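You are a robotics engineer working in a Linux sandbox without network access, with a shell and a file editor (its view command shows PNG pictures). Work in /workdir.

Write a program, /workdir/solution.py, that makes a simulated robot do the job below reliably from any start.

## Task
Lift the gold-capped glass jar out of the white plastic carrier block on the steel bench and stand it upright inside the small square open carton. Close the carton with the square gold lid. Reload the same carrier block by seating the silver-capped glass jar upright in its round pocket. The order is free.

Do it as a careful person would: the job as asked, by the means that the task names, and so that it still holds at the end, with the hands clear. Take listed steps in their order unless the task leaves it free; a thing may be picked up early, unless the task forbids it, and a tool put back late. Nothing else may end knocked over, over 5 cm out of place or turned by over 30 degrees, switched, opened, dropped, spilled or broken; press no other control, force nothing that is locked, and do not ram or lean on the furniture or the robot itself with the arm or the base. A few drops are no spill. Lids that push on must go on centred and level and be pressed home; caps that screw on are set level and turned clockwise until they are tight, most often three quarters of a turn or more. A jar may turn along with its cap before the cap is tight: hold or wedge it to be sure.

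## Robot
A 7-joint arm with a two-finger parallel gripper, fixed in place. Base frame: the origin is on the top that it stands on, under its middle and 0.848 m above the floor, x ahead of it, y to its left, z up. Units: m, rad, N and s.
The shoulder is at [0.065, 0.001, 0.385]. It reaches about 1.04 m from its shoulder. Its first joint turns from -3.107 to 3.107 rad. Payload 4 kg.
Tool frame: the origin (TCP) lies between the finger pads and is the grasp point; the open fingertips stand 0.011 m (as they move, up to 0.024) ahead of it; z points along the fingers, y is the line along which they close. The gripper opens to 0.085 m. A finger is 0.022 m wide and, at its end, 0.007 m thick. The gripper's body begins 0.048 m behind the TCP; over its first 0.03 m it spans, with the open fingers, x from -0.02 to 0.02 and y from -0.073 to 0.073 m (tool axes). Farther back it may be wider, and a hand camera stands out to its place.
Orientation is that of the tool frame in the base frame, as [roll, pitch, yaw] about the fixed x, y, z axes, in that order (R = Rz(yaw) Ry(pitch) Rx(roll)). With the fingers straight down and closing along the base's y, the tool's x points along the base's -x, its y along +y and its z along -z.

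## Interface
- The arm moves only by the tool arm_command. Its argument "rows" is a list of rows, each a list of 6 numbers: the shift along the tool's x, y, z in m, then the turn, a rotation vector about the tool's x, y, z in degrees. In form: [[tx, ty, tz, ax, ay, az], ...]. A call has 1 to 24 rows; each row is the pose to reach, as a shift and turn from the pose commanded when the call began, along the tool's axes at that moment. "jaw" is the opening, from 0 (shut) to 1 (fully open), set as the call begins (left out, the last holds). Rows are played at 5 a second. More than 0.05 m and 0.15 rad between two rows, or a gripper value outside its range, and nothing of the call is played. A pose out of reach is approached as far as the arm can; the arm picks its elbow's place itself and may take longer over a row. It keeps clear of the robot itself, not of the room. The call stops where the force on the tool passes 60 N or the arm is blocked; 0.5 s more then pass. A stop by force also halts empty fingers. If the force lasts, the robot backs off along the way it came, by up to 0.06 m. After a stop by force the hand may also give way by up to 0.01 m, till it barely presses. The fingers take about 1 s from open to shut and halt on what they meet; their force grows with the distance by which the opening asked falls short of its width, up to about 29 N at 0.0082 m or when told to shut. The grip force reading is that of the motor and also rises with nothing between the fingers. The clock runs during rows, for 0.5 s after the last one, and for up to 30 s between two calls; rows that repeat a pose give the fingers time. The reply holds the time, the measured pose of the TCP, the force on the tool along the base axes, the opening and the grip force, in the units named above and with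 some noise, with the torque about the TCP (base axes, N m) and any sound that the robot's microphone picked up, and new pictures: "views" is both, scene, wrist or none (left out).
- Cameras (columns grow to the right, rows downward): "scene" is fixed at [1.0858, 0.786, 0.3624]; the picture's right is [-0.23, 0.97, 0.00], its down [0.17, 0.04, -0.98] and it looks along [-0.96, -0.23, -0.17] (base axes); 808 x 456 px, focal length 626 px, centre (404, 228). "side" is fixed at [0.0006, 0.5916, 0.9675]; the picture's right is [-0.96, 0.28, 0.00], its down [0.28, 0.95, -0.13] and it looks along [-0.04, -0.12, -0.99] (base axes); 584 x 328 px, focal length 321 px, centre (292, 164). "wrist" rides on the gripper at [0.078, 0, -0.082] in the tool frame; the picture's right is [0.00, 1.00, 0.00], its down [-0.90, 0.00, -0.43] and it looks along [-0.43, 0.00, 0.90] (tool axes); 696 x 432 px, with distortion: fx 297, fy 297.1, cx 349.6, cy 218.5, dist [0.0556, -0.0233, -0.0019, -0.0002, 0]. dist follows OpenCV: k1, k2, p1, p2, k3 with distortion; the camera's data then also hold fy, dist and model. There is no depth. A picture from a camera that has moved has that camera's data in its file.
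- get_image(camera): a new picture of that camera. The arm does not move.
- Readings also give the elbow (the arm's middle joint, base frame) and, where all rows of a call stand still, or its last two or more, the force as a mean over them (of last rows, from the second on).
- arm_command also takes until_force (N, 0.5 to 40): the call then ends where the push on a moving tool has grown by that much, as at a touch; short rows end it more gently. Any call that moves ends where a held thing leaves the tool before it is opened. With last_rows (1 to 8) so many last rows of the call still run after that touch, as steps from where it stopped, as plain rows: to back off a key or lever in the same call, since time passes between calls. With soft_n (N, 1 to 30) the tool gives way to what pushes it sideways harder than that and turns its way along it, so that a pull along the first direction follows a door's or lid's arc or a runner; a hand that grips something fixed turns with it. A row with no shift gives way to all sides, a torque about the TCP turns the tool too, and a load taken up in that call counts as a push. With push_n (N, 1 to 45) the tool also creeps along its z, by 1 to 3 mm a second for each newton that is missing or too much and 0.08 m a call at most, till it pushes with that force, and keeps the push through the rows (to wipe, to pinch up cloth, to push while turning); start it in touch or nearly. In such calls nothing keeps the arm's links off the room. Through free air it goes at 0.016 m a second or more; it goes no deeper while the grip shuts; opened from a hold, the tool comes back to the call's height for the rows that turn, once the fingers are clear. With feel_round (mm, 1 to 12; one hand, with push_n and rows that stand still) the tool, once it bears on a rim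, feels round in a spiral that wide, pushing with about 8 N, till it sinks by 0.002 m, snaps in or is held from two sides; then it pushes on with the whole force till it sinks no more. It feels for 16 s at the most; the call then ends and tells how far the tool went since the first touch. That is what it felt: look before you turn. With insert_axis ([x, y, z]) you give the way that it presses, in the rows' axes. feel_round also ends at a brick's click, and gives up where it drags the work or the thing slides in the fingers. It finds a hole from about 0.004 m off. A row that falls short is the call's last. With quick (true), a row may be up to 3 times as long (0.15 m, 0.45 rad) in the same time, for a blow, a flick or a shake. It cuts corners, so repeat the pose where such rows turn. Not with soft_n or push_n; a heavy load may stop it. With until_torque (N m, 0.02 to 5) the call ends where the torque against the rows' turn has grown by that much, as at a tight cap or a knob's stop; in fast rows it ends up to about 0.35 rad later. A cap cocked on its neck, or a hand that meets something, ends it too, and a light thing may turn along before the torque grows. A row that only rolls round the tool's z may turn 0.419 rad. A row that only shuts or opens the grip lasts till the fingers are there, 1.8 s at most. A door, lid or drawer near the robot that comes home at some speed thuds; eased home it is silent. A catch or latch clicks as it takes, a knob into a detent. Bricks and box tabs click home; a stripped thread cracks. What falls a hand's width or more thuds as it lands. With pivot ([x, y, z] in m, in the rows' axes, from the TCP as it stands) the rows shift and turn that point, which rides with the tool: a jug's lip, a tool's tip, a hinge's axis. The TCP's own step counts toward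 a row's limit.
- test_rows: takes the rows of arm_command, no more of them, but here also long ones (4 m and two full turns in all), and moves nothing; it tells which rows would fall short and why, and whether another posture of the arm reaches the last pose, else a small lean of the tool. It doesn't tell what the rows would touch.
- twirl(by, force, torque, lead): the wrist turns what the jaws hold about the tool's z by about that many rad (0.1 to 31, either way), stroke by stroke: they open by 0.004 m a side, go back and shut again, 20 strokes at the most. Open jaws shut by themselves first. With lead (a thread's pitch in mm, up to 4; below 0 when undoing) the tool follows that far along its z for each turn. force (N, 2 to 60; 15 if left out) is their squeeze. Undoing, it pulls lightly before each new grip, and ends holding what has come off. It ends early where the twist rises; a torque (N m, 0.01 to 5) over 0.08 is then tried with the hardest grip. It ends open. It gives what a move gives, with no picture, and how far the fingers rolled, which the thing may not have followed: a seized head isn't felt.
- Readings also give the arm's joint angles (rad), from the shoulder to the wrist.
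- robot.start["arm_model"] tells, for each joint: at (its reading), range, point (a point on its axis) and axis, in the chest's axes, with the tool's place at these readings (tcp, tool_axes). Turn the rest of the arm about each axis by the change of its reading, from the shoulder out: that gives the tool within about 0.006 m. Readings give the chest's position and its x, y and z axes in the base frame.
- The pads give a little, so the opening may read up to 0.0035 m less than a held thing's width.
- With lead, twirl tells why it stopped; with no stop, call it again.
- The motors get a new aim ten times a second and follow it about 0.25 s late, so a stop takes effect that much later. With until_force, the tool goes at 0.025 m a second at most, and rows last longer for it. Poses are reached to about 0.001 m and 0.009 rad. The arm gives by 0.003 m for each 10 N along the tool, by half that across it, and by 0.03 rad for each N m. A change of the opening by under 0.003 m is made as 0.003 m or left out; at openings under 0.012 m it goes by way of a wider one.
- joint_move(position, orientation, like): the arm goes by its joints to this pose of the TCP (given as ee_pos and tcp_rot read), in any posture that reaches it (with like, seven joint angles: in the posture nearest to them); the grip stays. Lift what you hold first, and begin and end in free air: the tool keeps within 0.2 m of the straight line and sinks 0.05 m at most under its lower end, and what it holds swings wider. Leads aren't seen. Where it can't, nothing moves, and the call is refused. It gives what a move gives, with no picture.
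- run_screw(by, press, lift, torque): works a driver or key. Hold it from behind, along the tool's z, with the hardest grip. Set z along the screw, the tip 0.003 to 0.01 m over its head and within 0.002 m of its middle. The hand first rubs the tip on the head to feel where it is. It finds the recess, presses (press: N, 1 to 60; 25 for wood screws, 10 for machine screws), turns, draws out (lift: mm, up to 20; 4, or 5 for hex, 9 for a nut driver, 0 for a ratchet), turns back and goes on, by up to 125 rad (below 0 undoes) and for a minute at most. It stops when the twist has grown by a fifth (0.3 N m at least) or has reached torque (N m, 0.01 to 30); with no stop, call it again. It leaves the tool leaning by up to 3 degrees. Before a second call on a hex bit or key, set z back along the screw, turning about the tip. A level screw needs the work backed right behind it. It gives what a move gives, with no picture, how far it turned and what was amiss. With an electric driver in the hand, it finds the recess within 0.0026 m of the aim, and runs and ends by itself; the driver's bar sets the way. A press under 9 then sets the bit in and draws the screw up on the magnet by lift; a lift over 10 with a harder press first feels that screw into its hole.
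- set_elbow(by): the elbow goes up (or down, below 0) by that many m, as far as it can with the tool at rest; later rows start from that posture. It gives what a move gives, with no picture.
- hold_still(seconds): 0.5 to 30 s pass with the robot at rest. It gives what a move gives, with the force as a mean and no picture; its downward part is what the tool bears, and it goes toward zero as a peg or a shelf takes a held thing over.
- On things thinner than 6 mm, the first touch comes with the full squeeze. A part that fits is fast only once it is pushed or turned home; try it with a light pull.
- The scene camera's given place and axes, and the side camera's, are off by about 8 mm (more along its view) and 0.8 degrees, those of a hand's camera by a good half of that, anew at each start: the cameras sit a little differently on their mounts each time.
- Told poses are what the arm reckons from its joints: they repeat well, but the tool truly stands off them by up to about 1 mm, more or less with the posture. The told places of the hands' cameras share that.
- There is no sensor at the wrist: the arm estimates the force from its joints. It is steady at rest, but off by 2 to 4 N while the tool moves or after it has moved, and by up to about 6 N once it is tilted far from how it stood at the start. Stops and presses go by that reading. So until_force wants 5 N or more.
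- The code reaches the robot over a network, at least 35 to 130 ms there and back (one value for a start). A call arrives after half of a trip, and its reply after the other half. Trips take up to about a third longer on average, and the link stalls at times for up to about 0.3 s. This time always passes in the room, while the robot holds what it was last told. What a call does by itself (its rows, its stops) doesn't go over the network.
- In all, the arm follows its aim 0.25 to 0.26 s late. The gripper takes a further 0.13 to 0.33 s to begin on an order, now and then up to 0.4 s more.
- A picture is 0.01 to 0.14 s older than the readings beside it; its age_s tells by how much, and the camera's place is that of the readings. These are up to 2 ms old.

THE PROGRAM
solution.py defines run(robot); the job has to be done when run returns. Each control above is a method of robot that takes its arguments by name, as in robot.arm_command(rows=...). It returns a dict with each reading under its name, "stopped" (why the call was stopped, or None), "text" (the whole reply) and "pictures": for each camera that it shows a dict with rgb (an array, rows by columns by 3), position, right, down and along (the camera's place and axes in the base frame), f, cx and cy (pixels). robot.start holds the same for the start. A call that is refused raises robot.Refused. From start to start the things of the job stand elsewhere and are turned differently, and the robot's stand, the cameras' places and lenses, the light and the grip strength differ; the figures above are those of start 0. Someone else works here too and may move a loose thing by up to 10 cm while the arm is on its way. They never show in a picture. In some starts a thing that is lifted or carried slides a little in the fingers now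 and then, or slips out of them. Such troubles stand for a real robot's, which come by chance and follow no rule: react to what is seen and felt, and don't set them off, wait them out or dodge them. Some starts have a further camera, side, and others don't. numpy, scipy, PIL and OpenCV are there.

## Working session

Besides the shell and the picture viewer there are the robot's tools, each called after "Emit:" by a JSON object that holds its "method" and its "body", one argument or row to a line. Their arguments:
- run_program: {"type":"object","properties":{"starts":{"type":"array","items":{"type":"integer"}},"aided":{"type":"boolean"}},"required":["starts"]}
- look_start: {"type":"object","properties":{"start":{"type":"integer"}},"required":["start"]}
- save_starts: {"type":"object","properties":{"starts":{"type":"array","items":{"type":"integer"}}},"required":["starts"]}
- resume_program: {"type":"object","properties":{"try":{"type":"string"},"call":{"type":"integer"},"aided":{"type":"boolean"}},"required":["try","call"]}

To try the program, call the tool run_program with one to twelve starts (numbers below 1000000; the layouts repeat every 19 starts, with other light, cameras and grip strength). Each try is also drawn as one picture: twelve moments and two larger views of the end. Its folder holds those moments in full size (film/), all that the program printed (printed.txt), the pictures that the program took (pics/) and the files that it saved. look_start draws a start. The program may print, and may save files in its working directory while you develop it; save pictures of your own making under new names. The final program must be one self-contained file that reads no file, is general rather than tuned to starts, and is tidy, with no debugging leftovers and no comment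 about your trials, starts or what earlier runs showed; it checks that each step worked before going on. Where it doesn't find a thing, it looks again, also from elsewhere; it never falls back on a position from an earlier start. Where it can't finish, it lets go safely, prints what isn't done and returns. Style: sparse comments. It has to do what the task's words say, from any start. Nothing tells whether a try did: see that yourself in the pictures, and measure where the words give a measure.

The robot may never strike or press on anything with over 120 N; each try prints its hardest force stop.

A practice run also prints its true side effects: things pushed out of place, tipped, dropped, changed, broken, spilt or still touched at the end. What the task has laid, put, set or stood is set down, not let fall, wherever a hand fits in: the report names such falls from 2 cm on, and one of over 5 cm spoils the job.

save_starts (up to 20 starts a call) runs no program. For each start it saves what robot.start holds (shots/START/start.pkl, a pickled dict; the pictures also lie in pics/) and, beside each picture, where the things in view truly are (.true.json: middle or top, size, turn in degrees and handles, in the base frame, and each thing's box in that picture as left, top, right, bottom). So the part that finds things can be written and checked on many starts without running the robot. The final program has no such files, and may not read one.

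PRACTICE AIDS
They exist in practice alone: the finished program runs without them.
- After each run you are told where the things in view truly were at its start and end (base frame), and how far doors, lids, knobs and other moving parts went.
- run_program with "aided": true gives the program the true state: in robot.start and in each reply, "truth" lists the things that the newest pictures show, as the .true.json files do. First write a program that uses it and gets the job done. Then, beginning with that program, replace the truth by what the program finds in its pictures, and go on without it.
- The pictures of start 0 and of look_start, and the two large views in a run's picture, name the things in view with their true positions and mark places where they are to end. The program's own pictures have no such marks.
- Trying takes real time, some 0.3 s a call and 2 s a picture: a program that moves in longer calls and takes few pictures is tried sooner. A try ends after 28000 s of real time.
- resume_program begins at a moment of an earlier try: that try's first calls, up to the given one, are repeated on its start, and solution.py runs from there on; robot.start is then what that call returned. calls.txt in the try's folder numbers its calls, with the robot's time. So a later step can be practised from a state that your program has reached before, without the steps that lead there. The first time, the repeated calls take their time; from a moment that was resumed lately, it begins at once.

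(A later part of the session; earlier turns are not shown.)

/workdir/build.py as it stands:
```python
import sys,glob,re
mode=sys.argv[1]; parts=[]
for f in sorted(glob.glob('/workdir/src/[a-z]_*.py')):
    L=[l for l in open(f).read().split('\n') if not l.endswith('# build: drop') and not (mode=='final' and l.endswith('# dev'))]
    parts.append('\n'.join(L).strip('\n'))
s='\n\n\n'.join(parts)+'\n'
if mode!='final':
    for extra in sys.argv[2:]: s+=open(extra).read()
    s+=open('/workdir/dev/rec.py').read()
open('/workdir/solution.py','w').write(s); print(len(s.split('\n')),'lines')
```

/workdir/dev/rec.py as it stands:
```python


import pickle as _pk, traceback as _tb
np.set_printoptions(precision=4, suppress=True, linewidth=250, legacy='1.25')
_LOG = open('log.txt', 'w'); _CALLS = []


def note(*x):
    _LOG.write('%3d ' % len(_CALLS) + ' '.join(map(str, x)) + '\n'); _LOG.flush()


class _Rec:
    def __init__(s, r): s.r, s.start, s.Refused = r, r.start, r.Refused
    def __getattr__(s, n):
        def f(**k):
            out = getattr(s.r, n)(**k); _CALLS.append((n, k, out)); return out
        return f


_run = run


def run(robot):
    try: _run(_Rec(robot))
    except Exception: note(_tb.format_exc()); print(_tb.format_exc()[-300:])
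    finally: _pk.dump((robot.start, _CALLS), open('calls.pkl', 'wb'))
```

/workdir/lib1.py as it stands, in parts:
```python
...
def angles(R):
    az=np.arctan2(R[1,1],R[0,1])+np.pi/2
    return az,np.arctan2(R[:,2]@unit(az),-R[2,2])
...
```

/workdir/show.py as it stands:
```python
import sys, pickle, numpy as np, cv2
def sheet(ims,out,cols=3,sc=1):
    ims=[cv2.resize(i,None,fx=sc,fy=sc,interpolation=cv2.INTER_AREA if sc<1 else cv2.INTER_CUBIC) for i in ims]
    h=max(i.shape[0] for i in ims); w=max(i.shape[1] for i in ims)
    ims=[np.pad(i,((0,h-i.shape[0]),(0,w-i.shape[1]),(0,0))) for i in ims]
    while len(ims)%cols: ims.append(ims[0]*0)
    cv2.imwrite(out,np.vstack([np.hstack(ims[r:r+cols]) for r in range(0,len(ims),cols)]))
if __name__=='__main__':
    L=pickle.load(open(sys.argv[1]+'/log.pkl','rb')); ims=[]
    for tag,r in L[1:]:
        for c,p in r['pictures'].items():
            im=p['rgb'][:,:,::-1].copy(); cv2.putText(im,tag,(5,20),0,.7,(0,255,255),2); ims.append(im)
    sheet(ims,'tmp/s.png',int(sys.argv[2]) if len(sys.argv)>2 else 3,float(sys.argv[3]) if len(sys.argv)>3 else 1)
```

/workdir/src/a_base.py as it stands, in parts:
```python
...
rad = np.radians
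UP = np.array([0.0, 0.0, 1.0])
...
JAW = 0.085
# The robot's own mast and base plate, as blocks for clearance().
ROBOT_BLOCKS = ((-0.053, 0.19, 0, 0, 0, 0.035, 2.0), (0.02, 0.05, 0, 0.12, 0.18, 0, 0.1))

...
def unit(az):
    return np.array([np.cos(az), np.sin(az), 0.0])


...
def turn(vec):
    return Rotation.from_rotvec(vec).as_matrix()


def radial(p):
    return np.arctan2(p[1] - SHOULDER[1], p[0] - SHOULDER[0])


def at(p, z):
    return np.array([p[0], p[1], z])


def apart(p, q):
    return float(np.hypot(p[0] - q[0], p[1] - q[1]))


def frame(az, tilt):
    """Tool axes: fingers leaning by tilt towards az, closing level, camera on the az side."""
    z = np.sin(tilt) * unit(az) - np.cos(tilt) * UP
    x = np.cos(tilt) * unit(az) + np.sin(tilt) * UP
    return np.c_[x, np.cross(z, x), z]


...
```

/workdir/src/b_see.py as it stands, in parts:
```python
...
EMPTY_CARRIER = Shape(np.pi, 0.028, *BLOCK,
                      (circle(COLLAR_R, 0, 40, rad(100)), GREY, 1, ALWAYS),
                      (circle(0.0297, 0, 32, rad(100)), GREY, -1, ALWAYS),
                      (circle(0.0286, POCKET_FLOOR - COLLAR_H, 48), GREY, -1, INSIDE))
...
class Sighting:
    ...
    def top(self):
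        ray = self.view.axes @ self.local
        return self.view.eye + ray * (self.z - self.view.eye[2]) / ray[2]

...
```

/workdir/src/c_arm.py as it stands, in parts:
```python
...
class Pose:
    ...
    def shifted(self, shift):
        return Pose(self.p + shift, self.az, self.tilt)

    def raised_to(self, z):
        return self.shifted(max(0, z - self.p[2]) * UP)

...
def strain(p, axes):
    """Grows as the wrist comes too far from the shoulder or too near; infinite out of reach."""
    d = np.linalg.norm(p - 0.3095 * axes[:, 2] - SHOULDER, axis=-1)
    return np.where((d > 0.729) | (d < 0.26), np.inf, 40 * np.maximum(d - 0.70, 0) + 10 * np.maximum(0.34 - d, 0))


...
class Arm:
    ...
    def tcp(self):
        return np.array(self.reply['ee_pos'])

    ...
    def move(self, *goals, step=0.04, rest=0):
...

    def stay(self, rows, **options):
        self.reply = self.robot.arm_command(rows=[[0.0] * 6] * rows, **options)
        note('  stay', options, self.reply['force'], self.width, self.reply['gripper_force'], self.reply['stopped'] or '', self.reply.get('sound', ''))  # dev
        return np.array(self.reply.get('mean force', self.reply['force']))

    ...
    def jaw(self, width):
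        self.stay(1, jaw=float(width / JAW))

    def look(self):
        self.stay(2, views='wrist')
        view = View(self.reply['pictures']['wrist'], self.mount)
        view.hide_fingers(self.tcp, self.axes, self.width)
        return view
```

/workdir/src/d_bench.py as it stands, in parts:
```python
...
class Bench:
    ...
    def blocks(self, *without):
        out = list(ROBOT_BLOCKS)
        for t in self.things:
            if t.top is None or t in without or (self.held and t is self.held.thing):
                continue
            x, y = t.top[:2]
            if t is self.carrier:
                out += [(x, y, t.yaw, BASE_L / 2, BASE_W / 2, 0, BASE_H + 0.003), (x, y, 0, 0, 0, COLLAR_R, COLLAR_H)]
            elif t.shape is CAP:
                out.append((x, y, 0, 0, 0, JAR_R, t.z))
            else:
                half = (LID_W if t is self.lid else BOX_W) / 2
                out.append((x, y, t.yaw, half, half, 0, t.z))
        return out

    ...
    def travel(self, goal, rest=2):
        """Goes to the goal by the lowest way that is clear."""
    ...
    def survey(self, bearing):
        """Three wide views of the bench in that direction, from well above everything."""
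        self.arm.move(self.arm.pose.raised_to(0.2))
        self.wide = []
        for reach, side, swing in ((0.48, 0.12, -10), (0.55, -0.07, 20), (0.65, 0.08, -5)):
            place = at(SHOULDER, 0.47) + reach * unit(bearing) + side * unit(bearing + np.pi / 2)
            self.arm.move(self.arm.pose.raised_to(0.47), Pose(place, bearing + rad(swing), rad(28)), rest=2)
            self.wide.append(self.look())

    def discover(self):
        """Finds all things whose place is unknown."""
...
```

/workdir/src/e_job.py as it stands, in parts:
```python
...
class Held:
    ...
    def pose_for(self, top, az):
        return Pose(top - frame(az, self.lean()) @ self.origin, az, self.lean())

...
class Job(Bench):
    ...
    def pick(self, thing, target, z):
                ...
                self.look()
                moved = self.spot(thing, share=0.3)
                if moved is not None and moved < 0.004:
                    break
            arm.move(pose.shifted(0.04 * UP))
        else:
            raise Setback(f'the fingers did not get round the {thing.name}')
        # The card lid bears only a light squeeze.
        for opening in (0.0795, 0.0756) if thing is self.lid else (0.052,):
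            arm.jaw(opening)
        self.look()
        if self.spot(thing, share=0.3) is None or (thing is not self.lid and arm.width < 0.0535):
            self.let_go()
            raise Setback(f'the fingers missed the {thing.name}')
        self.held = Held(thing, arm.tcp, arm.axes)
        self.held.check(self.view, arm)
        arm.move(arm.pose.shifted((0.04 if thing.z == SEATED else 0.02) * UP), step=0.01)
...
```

```bash
cd /workdir
sed -i 's/(0.0795, 0.0756)/(0.08, 0.0763)/' src/e_job.py
grep -h "spot .* 0.1[35] " runs/015*/log.txt | cut -c1-120; grep -h held runs/015*/log.txt | grep jar | awk -F'[][]' '{split($2,a," "); if (a[1]^2+a[2]^2+a[3]^2>1) print}' | cut -c1-120; grep -h -E "above|pressed| in " runs/015_start10[0168]/log.txt | grep -v -E "play|stay" | cut -c1-100
cat > dev/x_jm.py <<'EOF'


def _work(self):
    arm = self.arm
    b = rad(81)
    pose = Pose([0.2179, 0.5315, 0.47], rad(101), rad(28))
    r = arm.robot.joint_move(position=pose.p.tolist(), orientation=Rotation.from_matrix(pose.axes).as_euler('xyz').tolist(), like=[b - .3, .4, -.3, 1.3, .2, 1.0, 0])
    print(r['text'][:420])
    arm.reply = r; arm.aim, arm.aim_axes = arm.tcp, arm.axes
    self.survey(b)
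    print(arm.reply['joint angles'])
Job.work = _work
EOF
python3 build.py dev dev/x_jm.py
```

```text
 55 spot carton 0.13 [([0.0903, 0.7634], 0.72, 1.0, -1.5), ([0.1081, 0.7031], 0.84, 0.3, 0.5)]
 57 spot carton 0.15 [([0.0899, 0.7649], 0.98, 1.0, -6.2), ([0.0966, 0.7418], 0.4, 1.0, -2.0)]
 86 held silver-capped jar 0.92 [ 0.9476  0.0226 -0.4724] -0.7
 35 held gold-capped jar 1.03 [-0.2516 -0.3033  0.931 ] 0.6
 88 held silver-capped jar 0.92 [ 0.6502  0.4793 -0.6751] -0.7
 84 held silver-capped jar 0.88 [ 0.8967  0.0717 -0.9815] 0.0
 31 above 0.96 0.4
 35 in 0 [-0.     -0.0001  0.0142] 0.0
 57 above 0.0 0.0
 61 in 0.0005039805823881557 [ 0.0002 -0.0002 -0.0006] 0.0
 70 pressed 0.004866663114728145 0.052899080667859824
 88 above 0.91 0.58
 92 in 0.0004099539466091043 [-0.0001  0.0003 -0.0006] 0.0
 31 above 0.9 0.36
 35 in 0.00012110971483281314 [ 0.0002 -0.0002  0.0148] 0.0
 60 above 0.0 0.0
 64 in 0.0005006889523228487 [-0.0001  0.0001 -0.0005] 0.0
 75 pressed 0.00504051751493172 0.05359262204316485
 93 above 0.71 0.57
 99 in 0.0008996755975212358 [-0.0002  0.0002 -0.0001] 0.0
 31 above 0.95 0.37
 35 in 0 [0.0001 0.0004 0.0135] 0.0
 59 above 0.0 0.0
 63 in 0.00040582172090637816 [-0.0004  0.0006  0.0003] 0.45685035047844325
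 72 pressed 0.004282649800244151 0.0528921681789479
 90 above 0.9 0.55
 94 in 0.0006137789548631389 [ 0.     -0.0003 -0.0003] 0.0
 32 above 0.91 0.52
 36 in 0 [0.0003 0.0002 0.0147] 0.0
 58 above 0.0 0.0
 62 in 0.0005981965976490063 [ 0.0003  0.0004 -0.0004] 0.0
 71 pressed 0.005024911628665486 0.0523334709459862
 89 above 0.8 0.59
 93 in 0 [-0.0003 -0.0004 -0.0013] 0.0
999 lines
```

Emit:
{"method": "resume_program", "body": {
  "try": "015_start110",
  "call": 7
}}

```text
start 110: the program ran to its end; ended at 13 s after 1 calls; force stops 0; side effects: none; picture: runs/019_start110/film.png
truly, at the start (base frame, m): gift box top [0.012, 0.788, 0.003], turned 77.0 degrees; carton lid middle [0.197, 0.865, 0.008], turned 152.0 degrees; jar carton middle [0.012, 0.788, 0.027], turned 77.0 degrees; silver-capped cream jar middle [0.21, 0.49, 0.021], turned -90.0 degrees; puck top [0.025, 0.45, 0.062], turned -90.0 degrees; jar cap middle [0.025, 0.45, 0.1], turned -90.0 degrees; jar puck middle [0.025, 0.45, 0.044], turned -90.0 degrees
truly, at the end (base frame, m): gold-capped cream jar middle [0.025, 0.45, 0.083], turned -90.0 degrees; gift box top [0.012, 0.788, 0.003], turned 77.0 degrees; carton lid middle [0.197, 0.865, 0.008], turned 152.0 degrees; jar carton middle [0.012, 0.788, 0.027], turned 77.0 degrees; silver-capped cream jar middle [0.21, 0.49, 0.021], turned -90.0 degrees; puck top [0.025, 0.45, 0.062], turned -90.0 degrees; jar cap middle [0.025, 0.45, 0.1], turned -90.0 degrees; jar cap middle [0.21, 0.49, 0.038], turned -90.0 degrees
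getattr(s.r, n)(**k); _CALLS.append((n, k, out)); return out
           ~~~~~~~~~~~~^^
Refused: it found no way there; nothing moved
```

```bash
cd /workdir && cat > dev/x_jm.py <<'EOF'


def _work(self):
    arm = self.arm
    b = rad(81)
    def say(w): print(w, np.round(arm.reply['joint angles'], 2), arm.reply['elbow'], arm.tcp.round(3))
    def did(r): arm.reply = r; arm.aim, arm.aim_axes = arm.tcp, arm.axes
    def jm(pose, like):
        try:
            did(arm.robot.joint_move(position=pose.p.tolist(), orientation=Rotation.from_matrix(pose.axes).as_euler('xyz').tolist(), **({'like': like} if like else {}))); say('jm'); return True
        except arm.robot.Refused as e: print('refused', e)
    pose = Pose([0.019, 0.493, 0.47], rad(71), rad(28))
    say('start')
    if not jm(pose, [b - .3, .4, -.3, 1.3, .2, 1.0, 0]):
        did(arm.robot.set_elbow(by=.2)); say('elbow')
        if not jm(pose, [b - .3, .4, -.3, 1.3, .2, 1.0, 0]):
            arm.move(arm.pose.raised_to(.58)); say('up')
            did(arm.robot.set_elbow(by=.2)); say('elbow')
            jm(pose, [b - .3, .4, -.3, 1.3, .2, 1.0, 0])
    self.survey(b)
    say('end')
Job.work = _work
EOF
python3 build.py dev dev/x_jm.py
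```

```text
1009 lines
```

Emit:
{"method": "resume_program", "body": {
  "try": "015_start110",
  "call": 7
}}

```text
start 110: the program ran to its end; ended at 17 s after 7 calls; force stops 0; side effects: none; picture: runs/020_start110/film.png
truly, at the start (base frame, m): gift box top [0.012, 0.788, 0.003], turned 77.0 degrees; carton lid middle [0.197, 0.865, 0.008], turned 152.0 degrees; jar carton middle [0.012, 0.788, 0.027], turned 77.0 degrees; silver-capped cream jar middle [0.21, 0.49, 0.021], turned -90.0 degrees; puck top [0.025, 0.45, 0.062], turned -90.0 degrees; jar cap middle [0.025, 0.45, 0.1], turned -90.0 degrees; jar puck middle [0.025, 0.45, 0.044], turned -90.0 degrees
truly, at the end (base frame, m): gold-capped cream jar middle [0.025, 0.45, 0.083], turned -90.0 degrees; gift box top [0.012, 0.788, 0.003], turned 77.0 degrees; carton lid middle [0.197, 0.865, 0.008], turned 152.0 degrees; jar carton middle [0.012, 0.788, 0.027], turned 77.0 degrees; silver-capped cream jar middle [0.21, 0.49, 0.021], turned -90.0 degrees; puck top [0.025, 0.45, 0.062], turned -90.0 degrees; jar cap middle [0.025, 0.45, 0.1], turned -90.0 degrees
start [ 2.52  0.65  1.83  1.64 -0.97  1.32  0.81] [-0.1409, 0.162, 0.7173] [0.11  0.511 0.47 ]
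refused it found no way there; nothing moved
elbow [ 2.52  0.65  1.83  1.64 -0.97  1.32  0.81] [-0.1409, 0.162, 0.7173] [0.11  0.511 0.47 ]
refused it found no way there; nothing moved
Not done: the arm did not get there
```

Emit:
{"method": "resume_program", "body": {
  "try": "015_start110",
  "call": 1
}}

```text
start 110: the program ran to its end; ended at 19 s after 15 calls; force stops 0; side effects: none; picture: runs/021_start110/film.png
truly, at the start (base frame, m): gift box top [0.012, 0.788, 0.003], turned 77.0 degrees; carton lid middle [0.197, 0.865, 0.008], turned 152.0 degrees; jar carton middle [0.012, 0.788, 0.027], turned 77.0 degrees; silver-capped cream jar middle [0.21, 0.49, 0.021], turned -90.0 degrees; puck top [0.025, 0.45, 0.062], turned -90.0 degrees; jar cap middle [0.025, 0.45, 0.1], turned -90.0 degrees; jar puck middle [0.025, 0.45, 0.044], turned -90.0 degrees
truly, at the end (base frame, m): gift box top [0.012, 0.788, 0.003], turned 77.0 degrees; carton lid middle [0.197, 0.865, 0.008], turned 152.0 degrees; jar carton middle [0.012, 0.788, 0.027], turned 77.0 degrees; silver-capped cream jar middle [0.21, 0.49, 0.021], turned -90.0 degrees; puck top [0.025, 0.45, 0.062], turned -90.0 degrees; jar cap middle [0.025, 0.45, 0.1], turned -90.0 degrees; jar cap middle [0.21, 0.49, 0.038], turned -90.0 degrees
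start [ 2.63  0.41  0.51  1.54 -0.2   1.24  1.05] [-0.086, 0.09, 0.7689] [-0.238  0.345  0.356]
refused it found no way there; nothing moved
elbow [ 2.63  0.41  0.51  1.54 -0.2   1.24  1.05] [-0.086, 0.09, 0.7689] [-0.238  0.345  0.356]
refused it found no way there; nothing moved
up [ 2.6   0.42  0.65  0.8  -0.27  1.98  1.04] [-0.087, 0.097, 0.767] [-0.238  0.345  0.581]
elbow [ 2.59  0.43  0.65  0.8  -0.27  1.98  1.04] [-0.0881, 0.0979, 0.767] [-0.238  0.345  0.58 ]
refused it found no way there; nothing moved
Not done: the arm did not get there
```

```bash
cd /workdir && python3 - <<'EOF'
import pickle,cv2,sys,numpy as np
sys.path.insert(0,'.')
from show import sheet
ims=[]
for f in ('runs/015_start110/calls.pkl','shots/15/start.pkl','runs/015_start111/calls.pkl','shots/0/start.pkl'):
    s=pickle.load(open(f,'rb')); s=s[0] if isinstance(s,tuple) else s
    print(f,{k:np.round(p['position'],2).tolist() for k,p in s['pictures'].items()})
    for k in ('scene','side'):
        if k in s['pictures']: ims.append(cv2.resize(s['pictures'][k]['rgb'][:,:,::-1],(606,342)))
sheet(ims,'tmp/s.png',2,1)
EOF
```

```text
runs/015_start110/calls.pkl {'scene': [0.77, 0.9, 0.44], 'wrist': [-0.31, 0.34, 0.44], 'side': [-0.3, 0.53, 1.01]}
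shots/15/start.pkl {'scene': [-0.83, 0.58, 0.41], 'wrist': [-0.31, 0.3, 0.46], 'side': [-0.02, 0.22, 0.99]}
runs/015_start111/calls.pkl {'scene': [0.68, 0.88, 0.37], 'wrist': [-0.36, 0.36, 0.41], 'side': [0.16, 0.49, 0.99]}
shots/0/start.pkl {'scene': [1.09, 0.79, 0.36], 'wrist': [-0.3, 0.4, 0.44], 'side': [0.0, 0.59, 0.97]}
```

View /workdir/tmp/s.png

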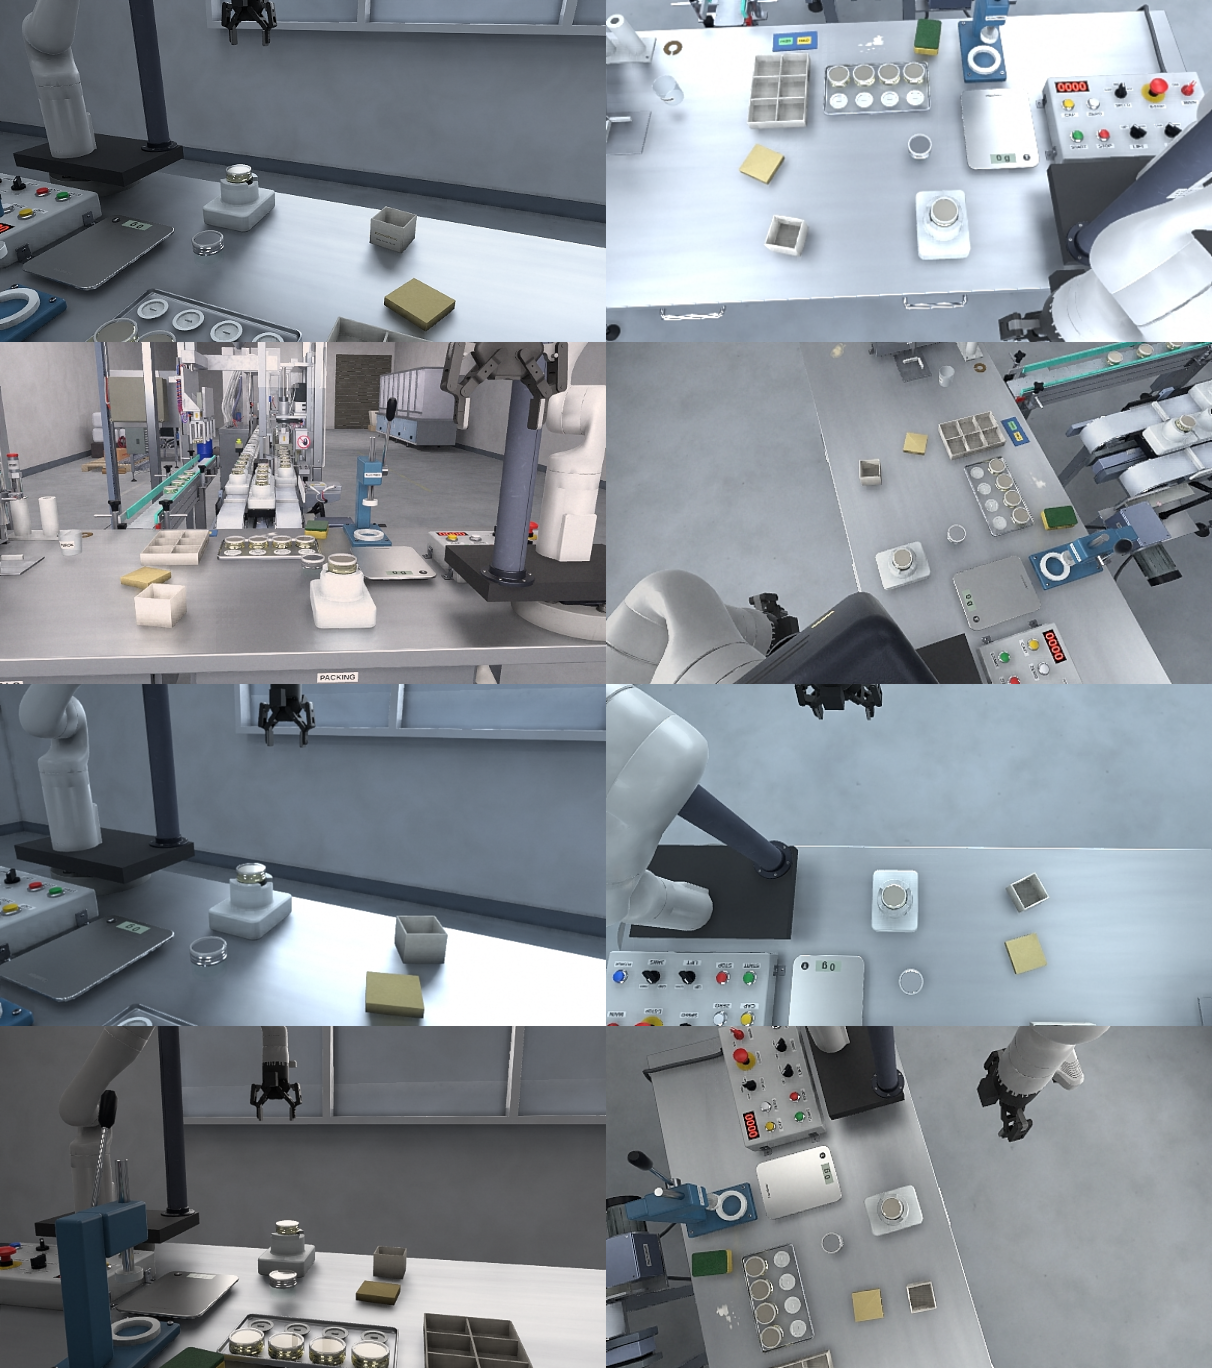

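```bash
cd /workdir && cat > dev/x_jm.py <<'EOF'


def _work(self):
    arm = self.arm
    b = self.bearing
    def say(w): print(w, np.round(arm.reply['joint angles'], 2), arm.reply['elbow'], arm.tcp.round(3), arm.reply['stopped'])
    def jm(angles):
        model = arm.robot.start['arm_model']
        p, axes = np.array(model['tcp']), np.array(model['tool_axes']).T
        for k in reversed(range(7)):
            spin = turn(np.array(model['axis'][k]) * (angles[k] - model['at'][k]))
            p, axes = model['point'][k] + spin @ (p - model['point'][k]), spin @ axes
        p = p + arm.reply['chest position']
        try:
            arm.reply = arm.robot.joint_move(position=p.tolist(), orientation=Rotation.from_matrix(axes).as_euler('xyz').tolist(), like=list(angles))
            arm.aim, arm.aim_axes = arm.tcp, arm.axes; say('jm'); return True
        except arm.robot.Refused as e: print('refused', np.round(angles, 2), p.round(3), e)
    say('start')
    j = arm.reply['joint angles']
    for fold in ([-1.0, 0, 1.7, 0, 1.9, 0], [-1.2, 0, 2.0, 0, 1.6, 0], [-.7, 0, 1.45, 0, 2.0, 0], [-1.3, 0, 1.7, 0, 1.9, 0]):
        if jm([j[0]] + fold) and jm([b - .3] + fold): break
    jm([b - .3, .2, 0, 1.5, 0, 1.0, 0])
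    self.survey(b)
    say('end')
Job.work = _work
EOF
python3 build.py dev dev/x_jm.py
```

```text
1012 lines
```

Emit:
{"method": "run_program", "body": {
  "starts": [110]
}}

```text
start 110: the program ran to its end; ended at 25 s after 10 calls; force stops 0; side effects: none; picture: runs/022_start110/film.png
truly, at the start (base frame, m): gift box top [0.012, 0.788, 0.003], turned 77.0 degrees; carton lid middle [0.197, 0.865, 0.008], turned 152.0 degrees; jar carton middle [0.012, 0.788, 0.027], turned 77.0 degrees; silver-capped cream jar middle [0.21, 0.49, 0.021], turned -90.0 degrees; puck top [0.025, 0.45, 0.062], turned -90.0 degrees; jar cap middle [0.025, 0.45, 0.1], turned -90.0 degrees; jar puck middle [0.025, 0.45, 0.044], turned -90.0 degrees
truly, at the end (base frame, m): gold-capped cream jar middle [0.025, 0.45, 0.083], turned -90.0 degrees; gift box top [0.012, 0.788, 0.003], turned 77.0 degrees; carton lid middle [0.197, 0.865, 0.008], turned 152.0 degrees; jar carton middle [0.012, 0.788, 0.027], turned 77.0 degrees; silver-capped cream jar middle [0.21, 0.49, 0.021], turned -90.0 degrees; puck top [0.025, 0.45, 0.062], turned -90.0 degrees; jar cap middle [0.025, 0.45, 0.1], turned -90.0 degrees
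truly, parts that move: press lever turns from 0 (shut) to 90 (open) degrees: -0 at the start, -0 to -0 on the way, -0 at the end; press ram slides from 0 (shut) to 56 (open) mm: -0 at the start, -0 to -0 on the way, -0 at the end
start [ 2.63  0.41  0.51  1.54 -0.2   1.24  1.05] [-0.086, 0.09, 0.7689] [-0.238  0.345  0.356] None
jm [ 2.57 -1.    0.03  1.7  -0.02  1.9   0.07] [0.3601, -0.188, 0.6133] [0.052 0.003 0.588] None
jm [ 1.09 -1.    0.01  1.7  -0.01  1.9   0.03] [-0.1, -0.3159, 0.6118] [0.062 0.007 0.587] None
jm [ 1.07  0.2  -0.06  1.5   0.03  1.   -0.03] [0.105, 0.0709, 0.7969] [0.294 0.473 0.477] None
end [ 1.23  0.59 -0.72  1.1   0.64  1.17 -0.58] [0.1441, 0.213, 0.738] [0.086 0.654 0.471] None
```

```bash
cd /workdir && python3 - <<'EOF'
import re
s=open('src/c_arm.py').read()
s=s.replace('''    def stay(self, rows, **options):''','''    def bend(self, angles):
        """Goes by the joints to these angles."""
        model = self.robot.start['arm_model']
        p, axes = np.array(model['tcp']), np.array(model['tool_axes']).T
        for k in reversed(range(len(angles))):
            spin = turn(np.array(model['axis'][k]) * (angles[k] - model['at'][k]))
            p, axes = model['point'][k] + spin @ (p - model['point'][k]), spin @ axes
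        self.reply = self.robot.joint_move(position=(p + self.reply['chest position']).tolist(), like=angles,
                                           orientation=Rotation.from_matrix(axes).as_euler('xyz').tolist())
        self.aim, self.aim_axes = self.tcp, self.axes

    def pass_mast(self, bearing):
        """If the robot's mast stands between the arm and that direction, folds the arm back to get past it."""
        facing, mast = self.reply['joint angles'][0], radial(MAST)
        if (facing - mast) * (bearing - mast) < 0:
            goal = bearing + 0.3 * np.sign(bearing - mast)
            self.bend([facing, *FOLDED])
            self.bend([goal, *FOLDED])
            self.bend([goal, *UNFOLDED])

    def stay(self, rows, **options):''')
open('src/c_arm.py','w').write(s)
s=open('src/a_base.py').read()
s=s.replace('''ROBOT_BLOCKS = ((-0.053, 0.19, 0, 0, 0, 0.035, 2.0), (0.02, 0.05, 0, 0.12, 0.18, 0, 0.1))''','''MAST = (-0.053, 0.19, 0, 0, 0, 0.035, 2.0)
PLATE = (0.02, 0.05, 0, 0.12, 0.18, 0, 0.1)
# Joints 2 to 7 with the hand above the shoulder, and with it well above the bench.
FOLDED, UNFOLDED = (-1.0, 0, 1.7, 0, 1.9, 0), (0.1, 0, 1.6, 0, 1.0, 0)''')
open('src/a_base.py','w').write(s)
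s=open('src/d_bench.py').read()
s=s.replace("out = list(ROBOT_BLOCKS)","out = [MAST, PLATE]").replace('''        self.arm.move(self.arm.pose.raised_to(0.2))
''','''        self.arm.move(self.arm.pose.raised_to(0.2))
        self.arm.pass_mast(bearing)
''')
open('src/d_bench.py','w').write(s)
EOF
cat > dev/x_drop.py <<'EOF'


def _work(self):
    arm = self.arm
    rng = np.random.default_rng(int(abs(arm.tcp).sum() * 1e5)); U = rng.uniform
    self.discover()
    known = {}
    def truth(name):
        T = arm.reply['truth']
        return next((np.array(t['centre']) for t in T if t['name'] == name), None)
    def record(thing, name, guess):
        self.held = None; arm.jaw(JAW); arm.stay(6)
        arm.move(arm.pose.raised_to(.25)); note('SAMPLE', name); self.survey(self.bearing)
        c = truth(name)
        if c is None:
            caps = [np.array(t['centre']) for t in arm.reply['truth'] if t['name'] == 'jar cap']
            caps = [p for p in caps if all(apart(p, t.top) > .02 for t in (self.gold, self.silver) if t is not thing and t.top is not None)]
            if not caps: thing.top = None; return
            c = min(caps, key=lambda p: apart(p, guess))
        aim = c + rng.normal(0, .006, 3)
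        for swing, tilt in ((0, 15), (45, 45), (-45, 45)):
            for t in rad(np.arange(tilt, 66, 5)):
                A = frame(radial(aim) + rad(swing), t); p = aim - A @ [.078 - .24 * .26, 0, .97 * .26 - .083]
                if strain(p, A) < .5: break
            try: self.travel(Pose(p, radial(aim) + rad(swing), t).raised_to(.15)); self.look()
            except Setback: pass
        note('END', name, c)
        thing.top = at(c, c[2] + .03); thing.z = thing.top[2]
    def drop(thing, name, over, bottom, lean):
        pose = self.held.pose_for(at(over, bottom + .049), arm.pose.az)
        t = pose.tilt + lean if pose.tilt + lean < rad(72) else max(pose.tilt - lean, rad(-25))
        try:
            self.travel(pose.shifted(.01 * UP)); c = at(over, bottom + .03); A = frame(pose.az, t)
            arm.move(Pose(c - A @ ((c - pose.p) @ pose.axes), pose.az, t), step=.02)
        except Setback as e: note('setback', e)
        record(thing, name, over)
    def off(r): return r * unit(U(0, 7))
    for thing, name in ((self.gold, 'gold-capped cream jar'), (self.silver, 'silver-capped cream jar'), (self.lid, 'carton lid')):
        home = thing.top
        try: self.pick(thing, self.carrier if thing is self.silver else self.carton, .07)
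        except Setback as e:
            note('setback', e); record(thing, name, home); continue
        k = rng.integers(3)
        if thing is self.gold:
            self.carrier.shape = EMPTY_CARRIER
            if k < 2: drop(thing, name, home + off(U(.003, .02)), U(.09, .11), rad(U(0, 20)))
            else: drop(thing, name, self.carton.top + off(U(.005, .025)), U(.06, .08), rad(U(0, 20)))
        elif thing is self.silver: drop(thing, name, home + off(U(0, .04)), U(.02, .09), rad(U(30, 70)))
        elif k < 2: drop(thing, name, self.carton.top + off(U(.005, .04)), U(.03, .05), rad(U(0, 10)))
        else: drop(thing, name, home, U(.06, .1), rad(U(50, 70)))
Job.work = _work
EOF
python3 build.py dev dev/x_drop.py
```

```text
1062 lines
```

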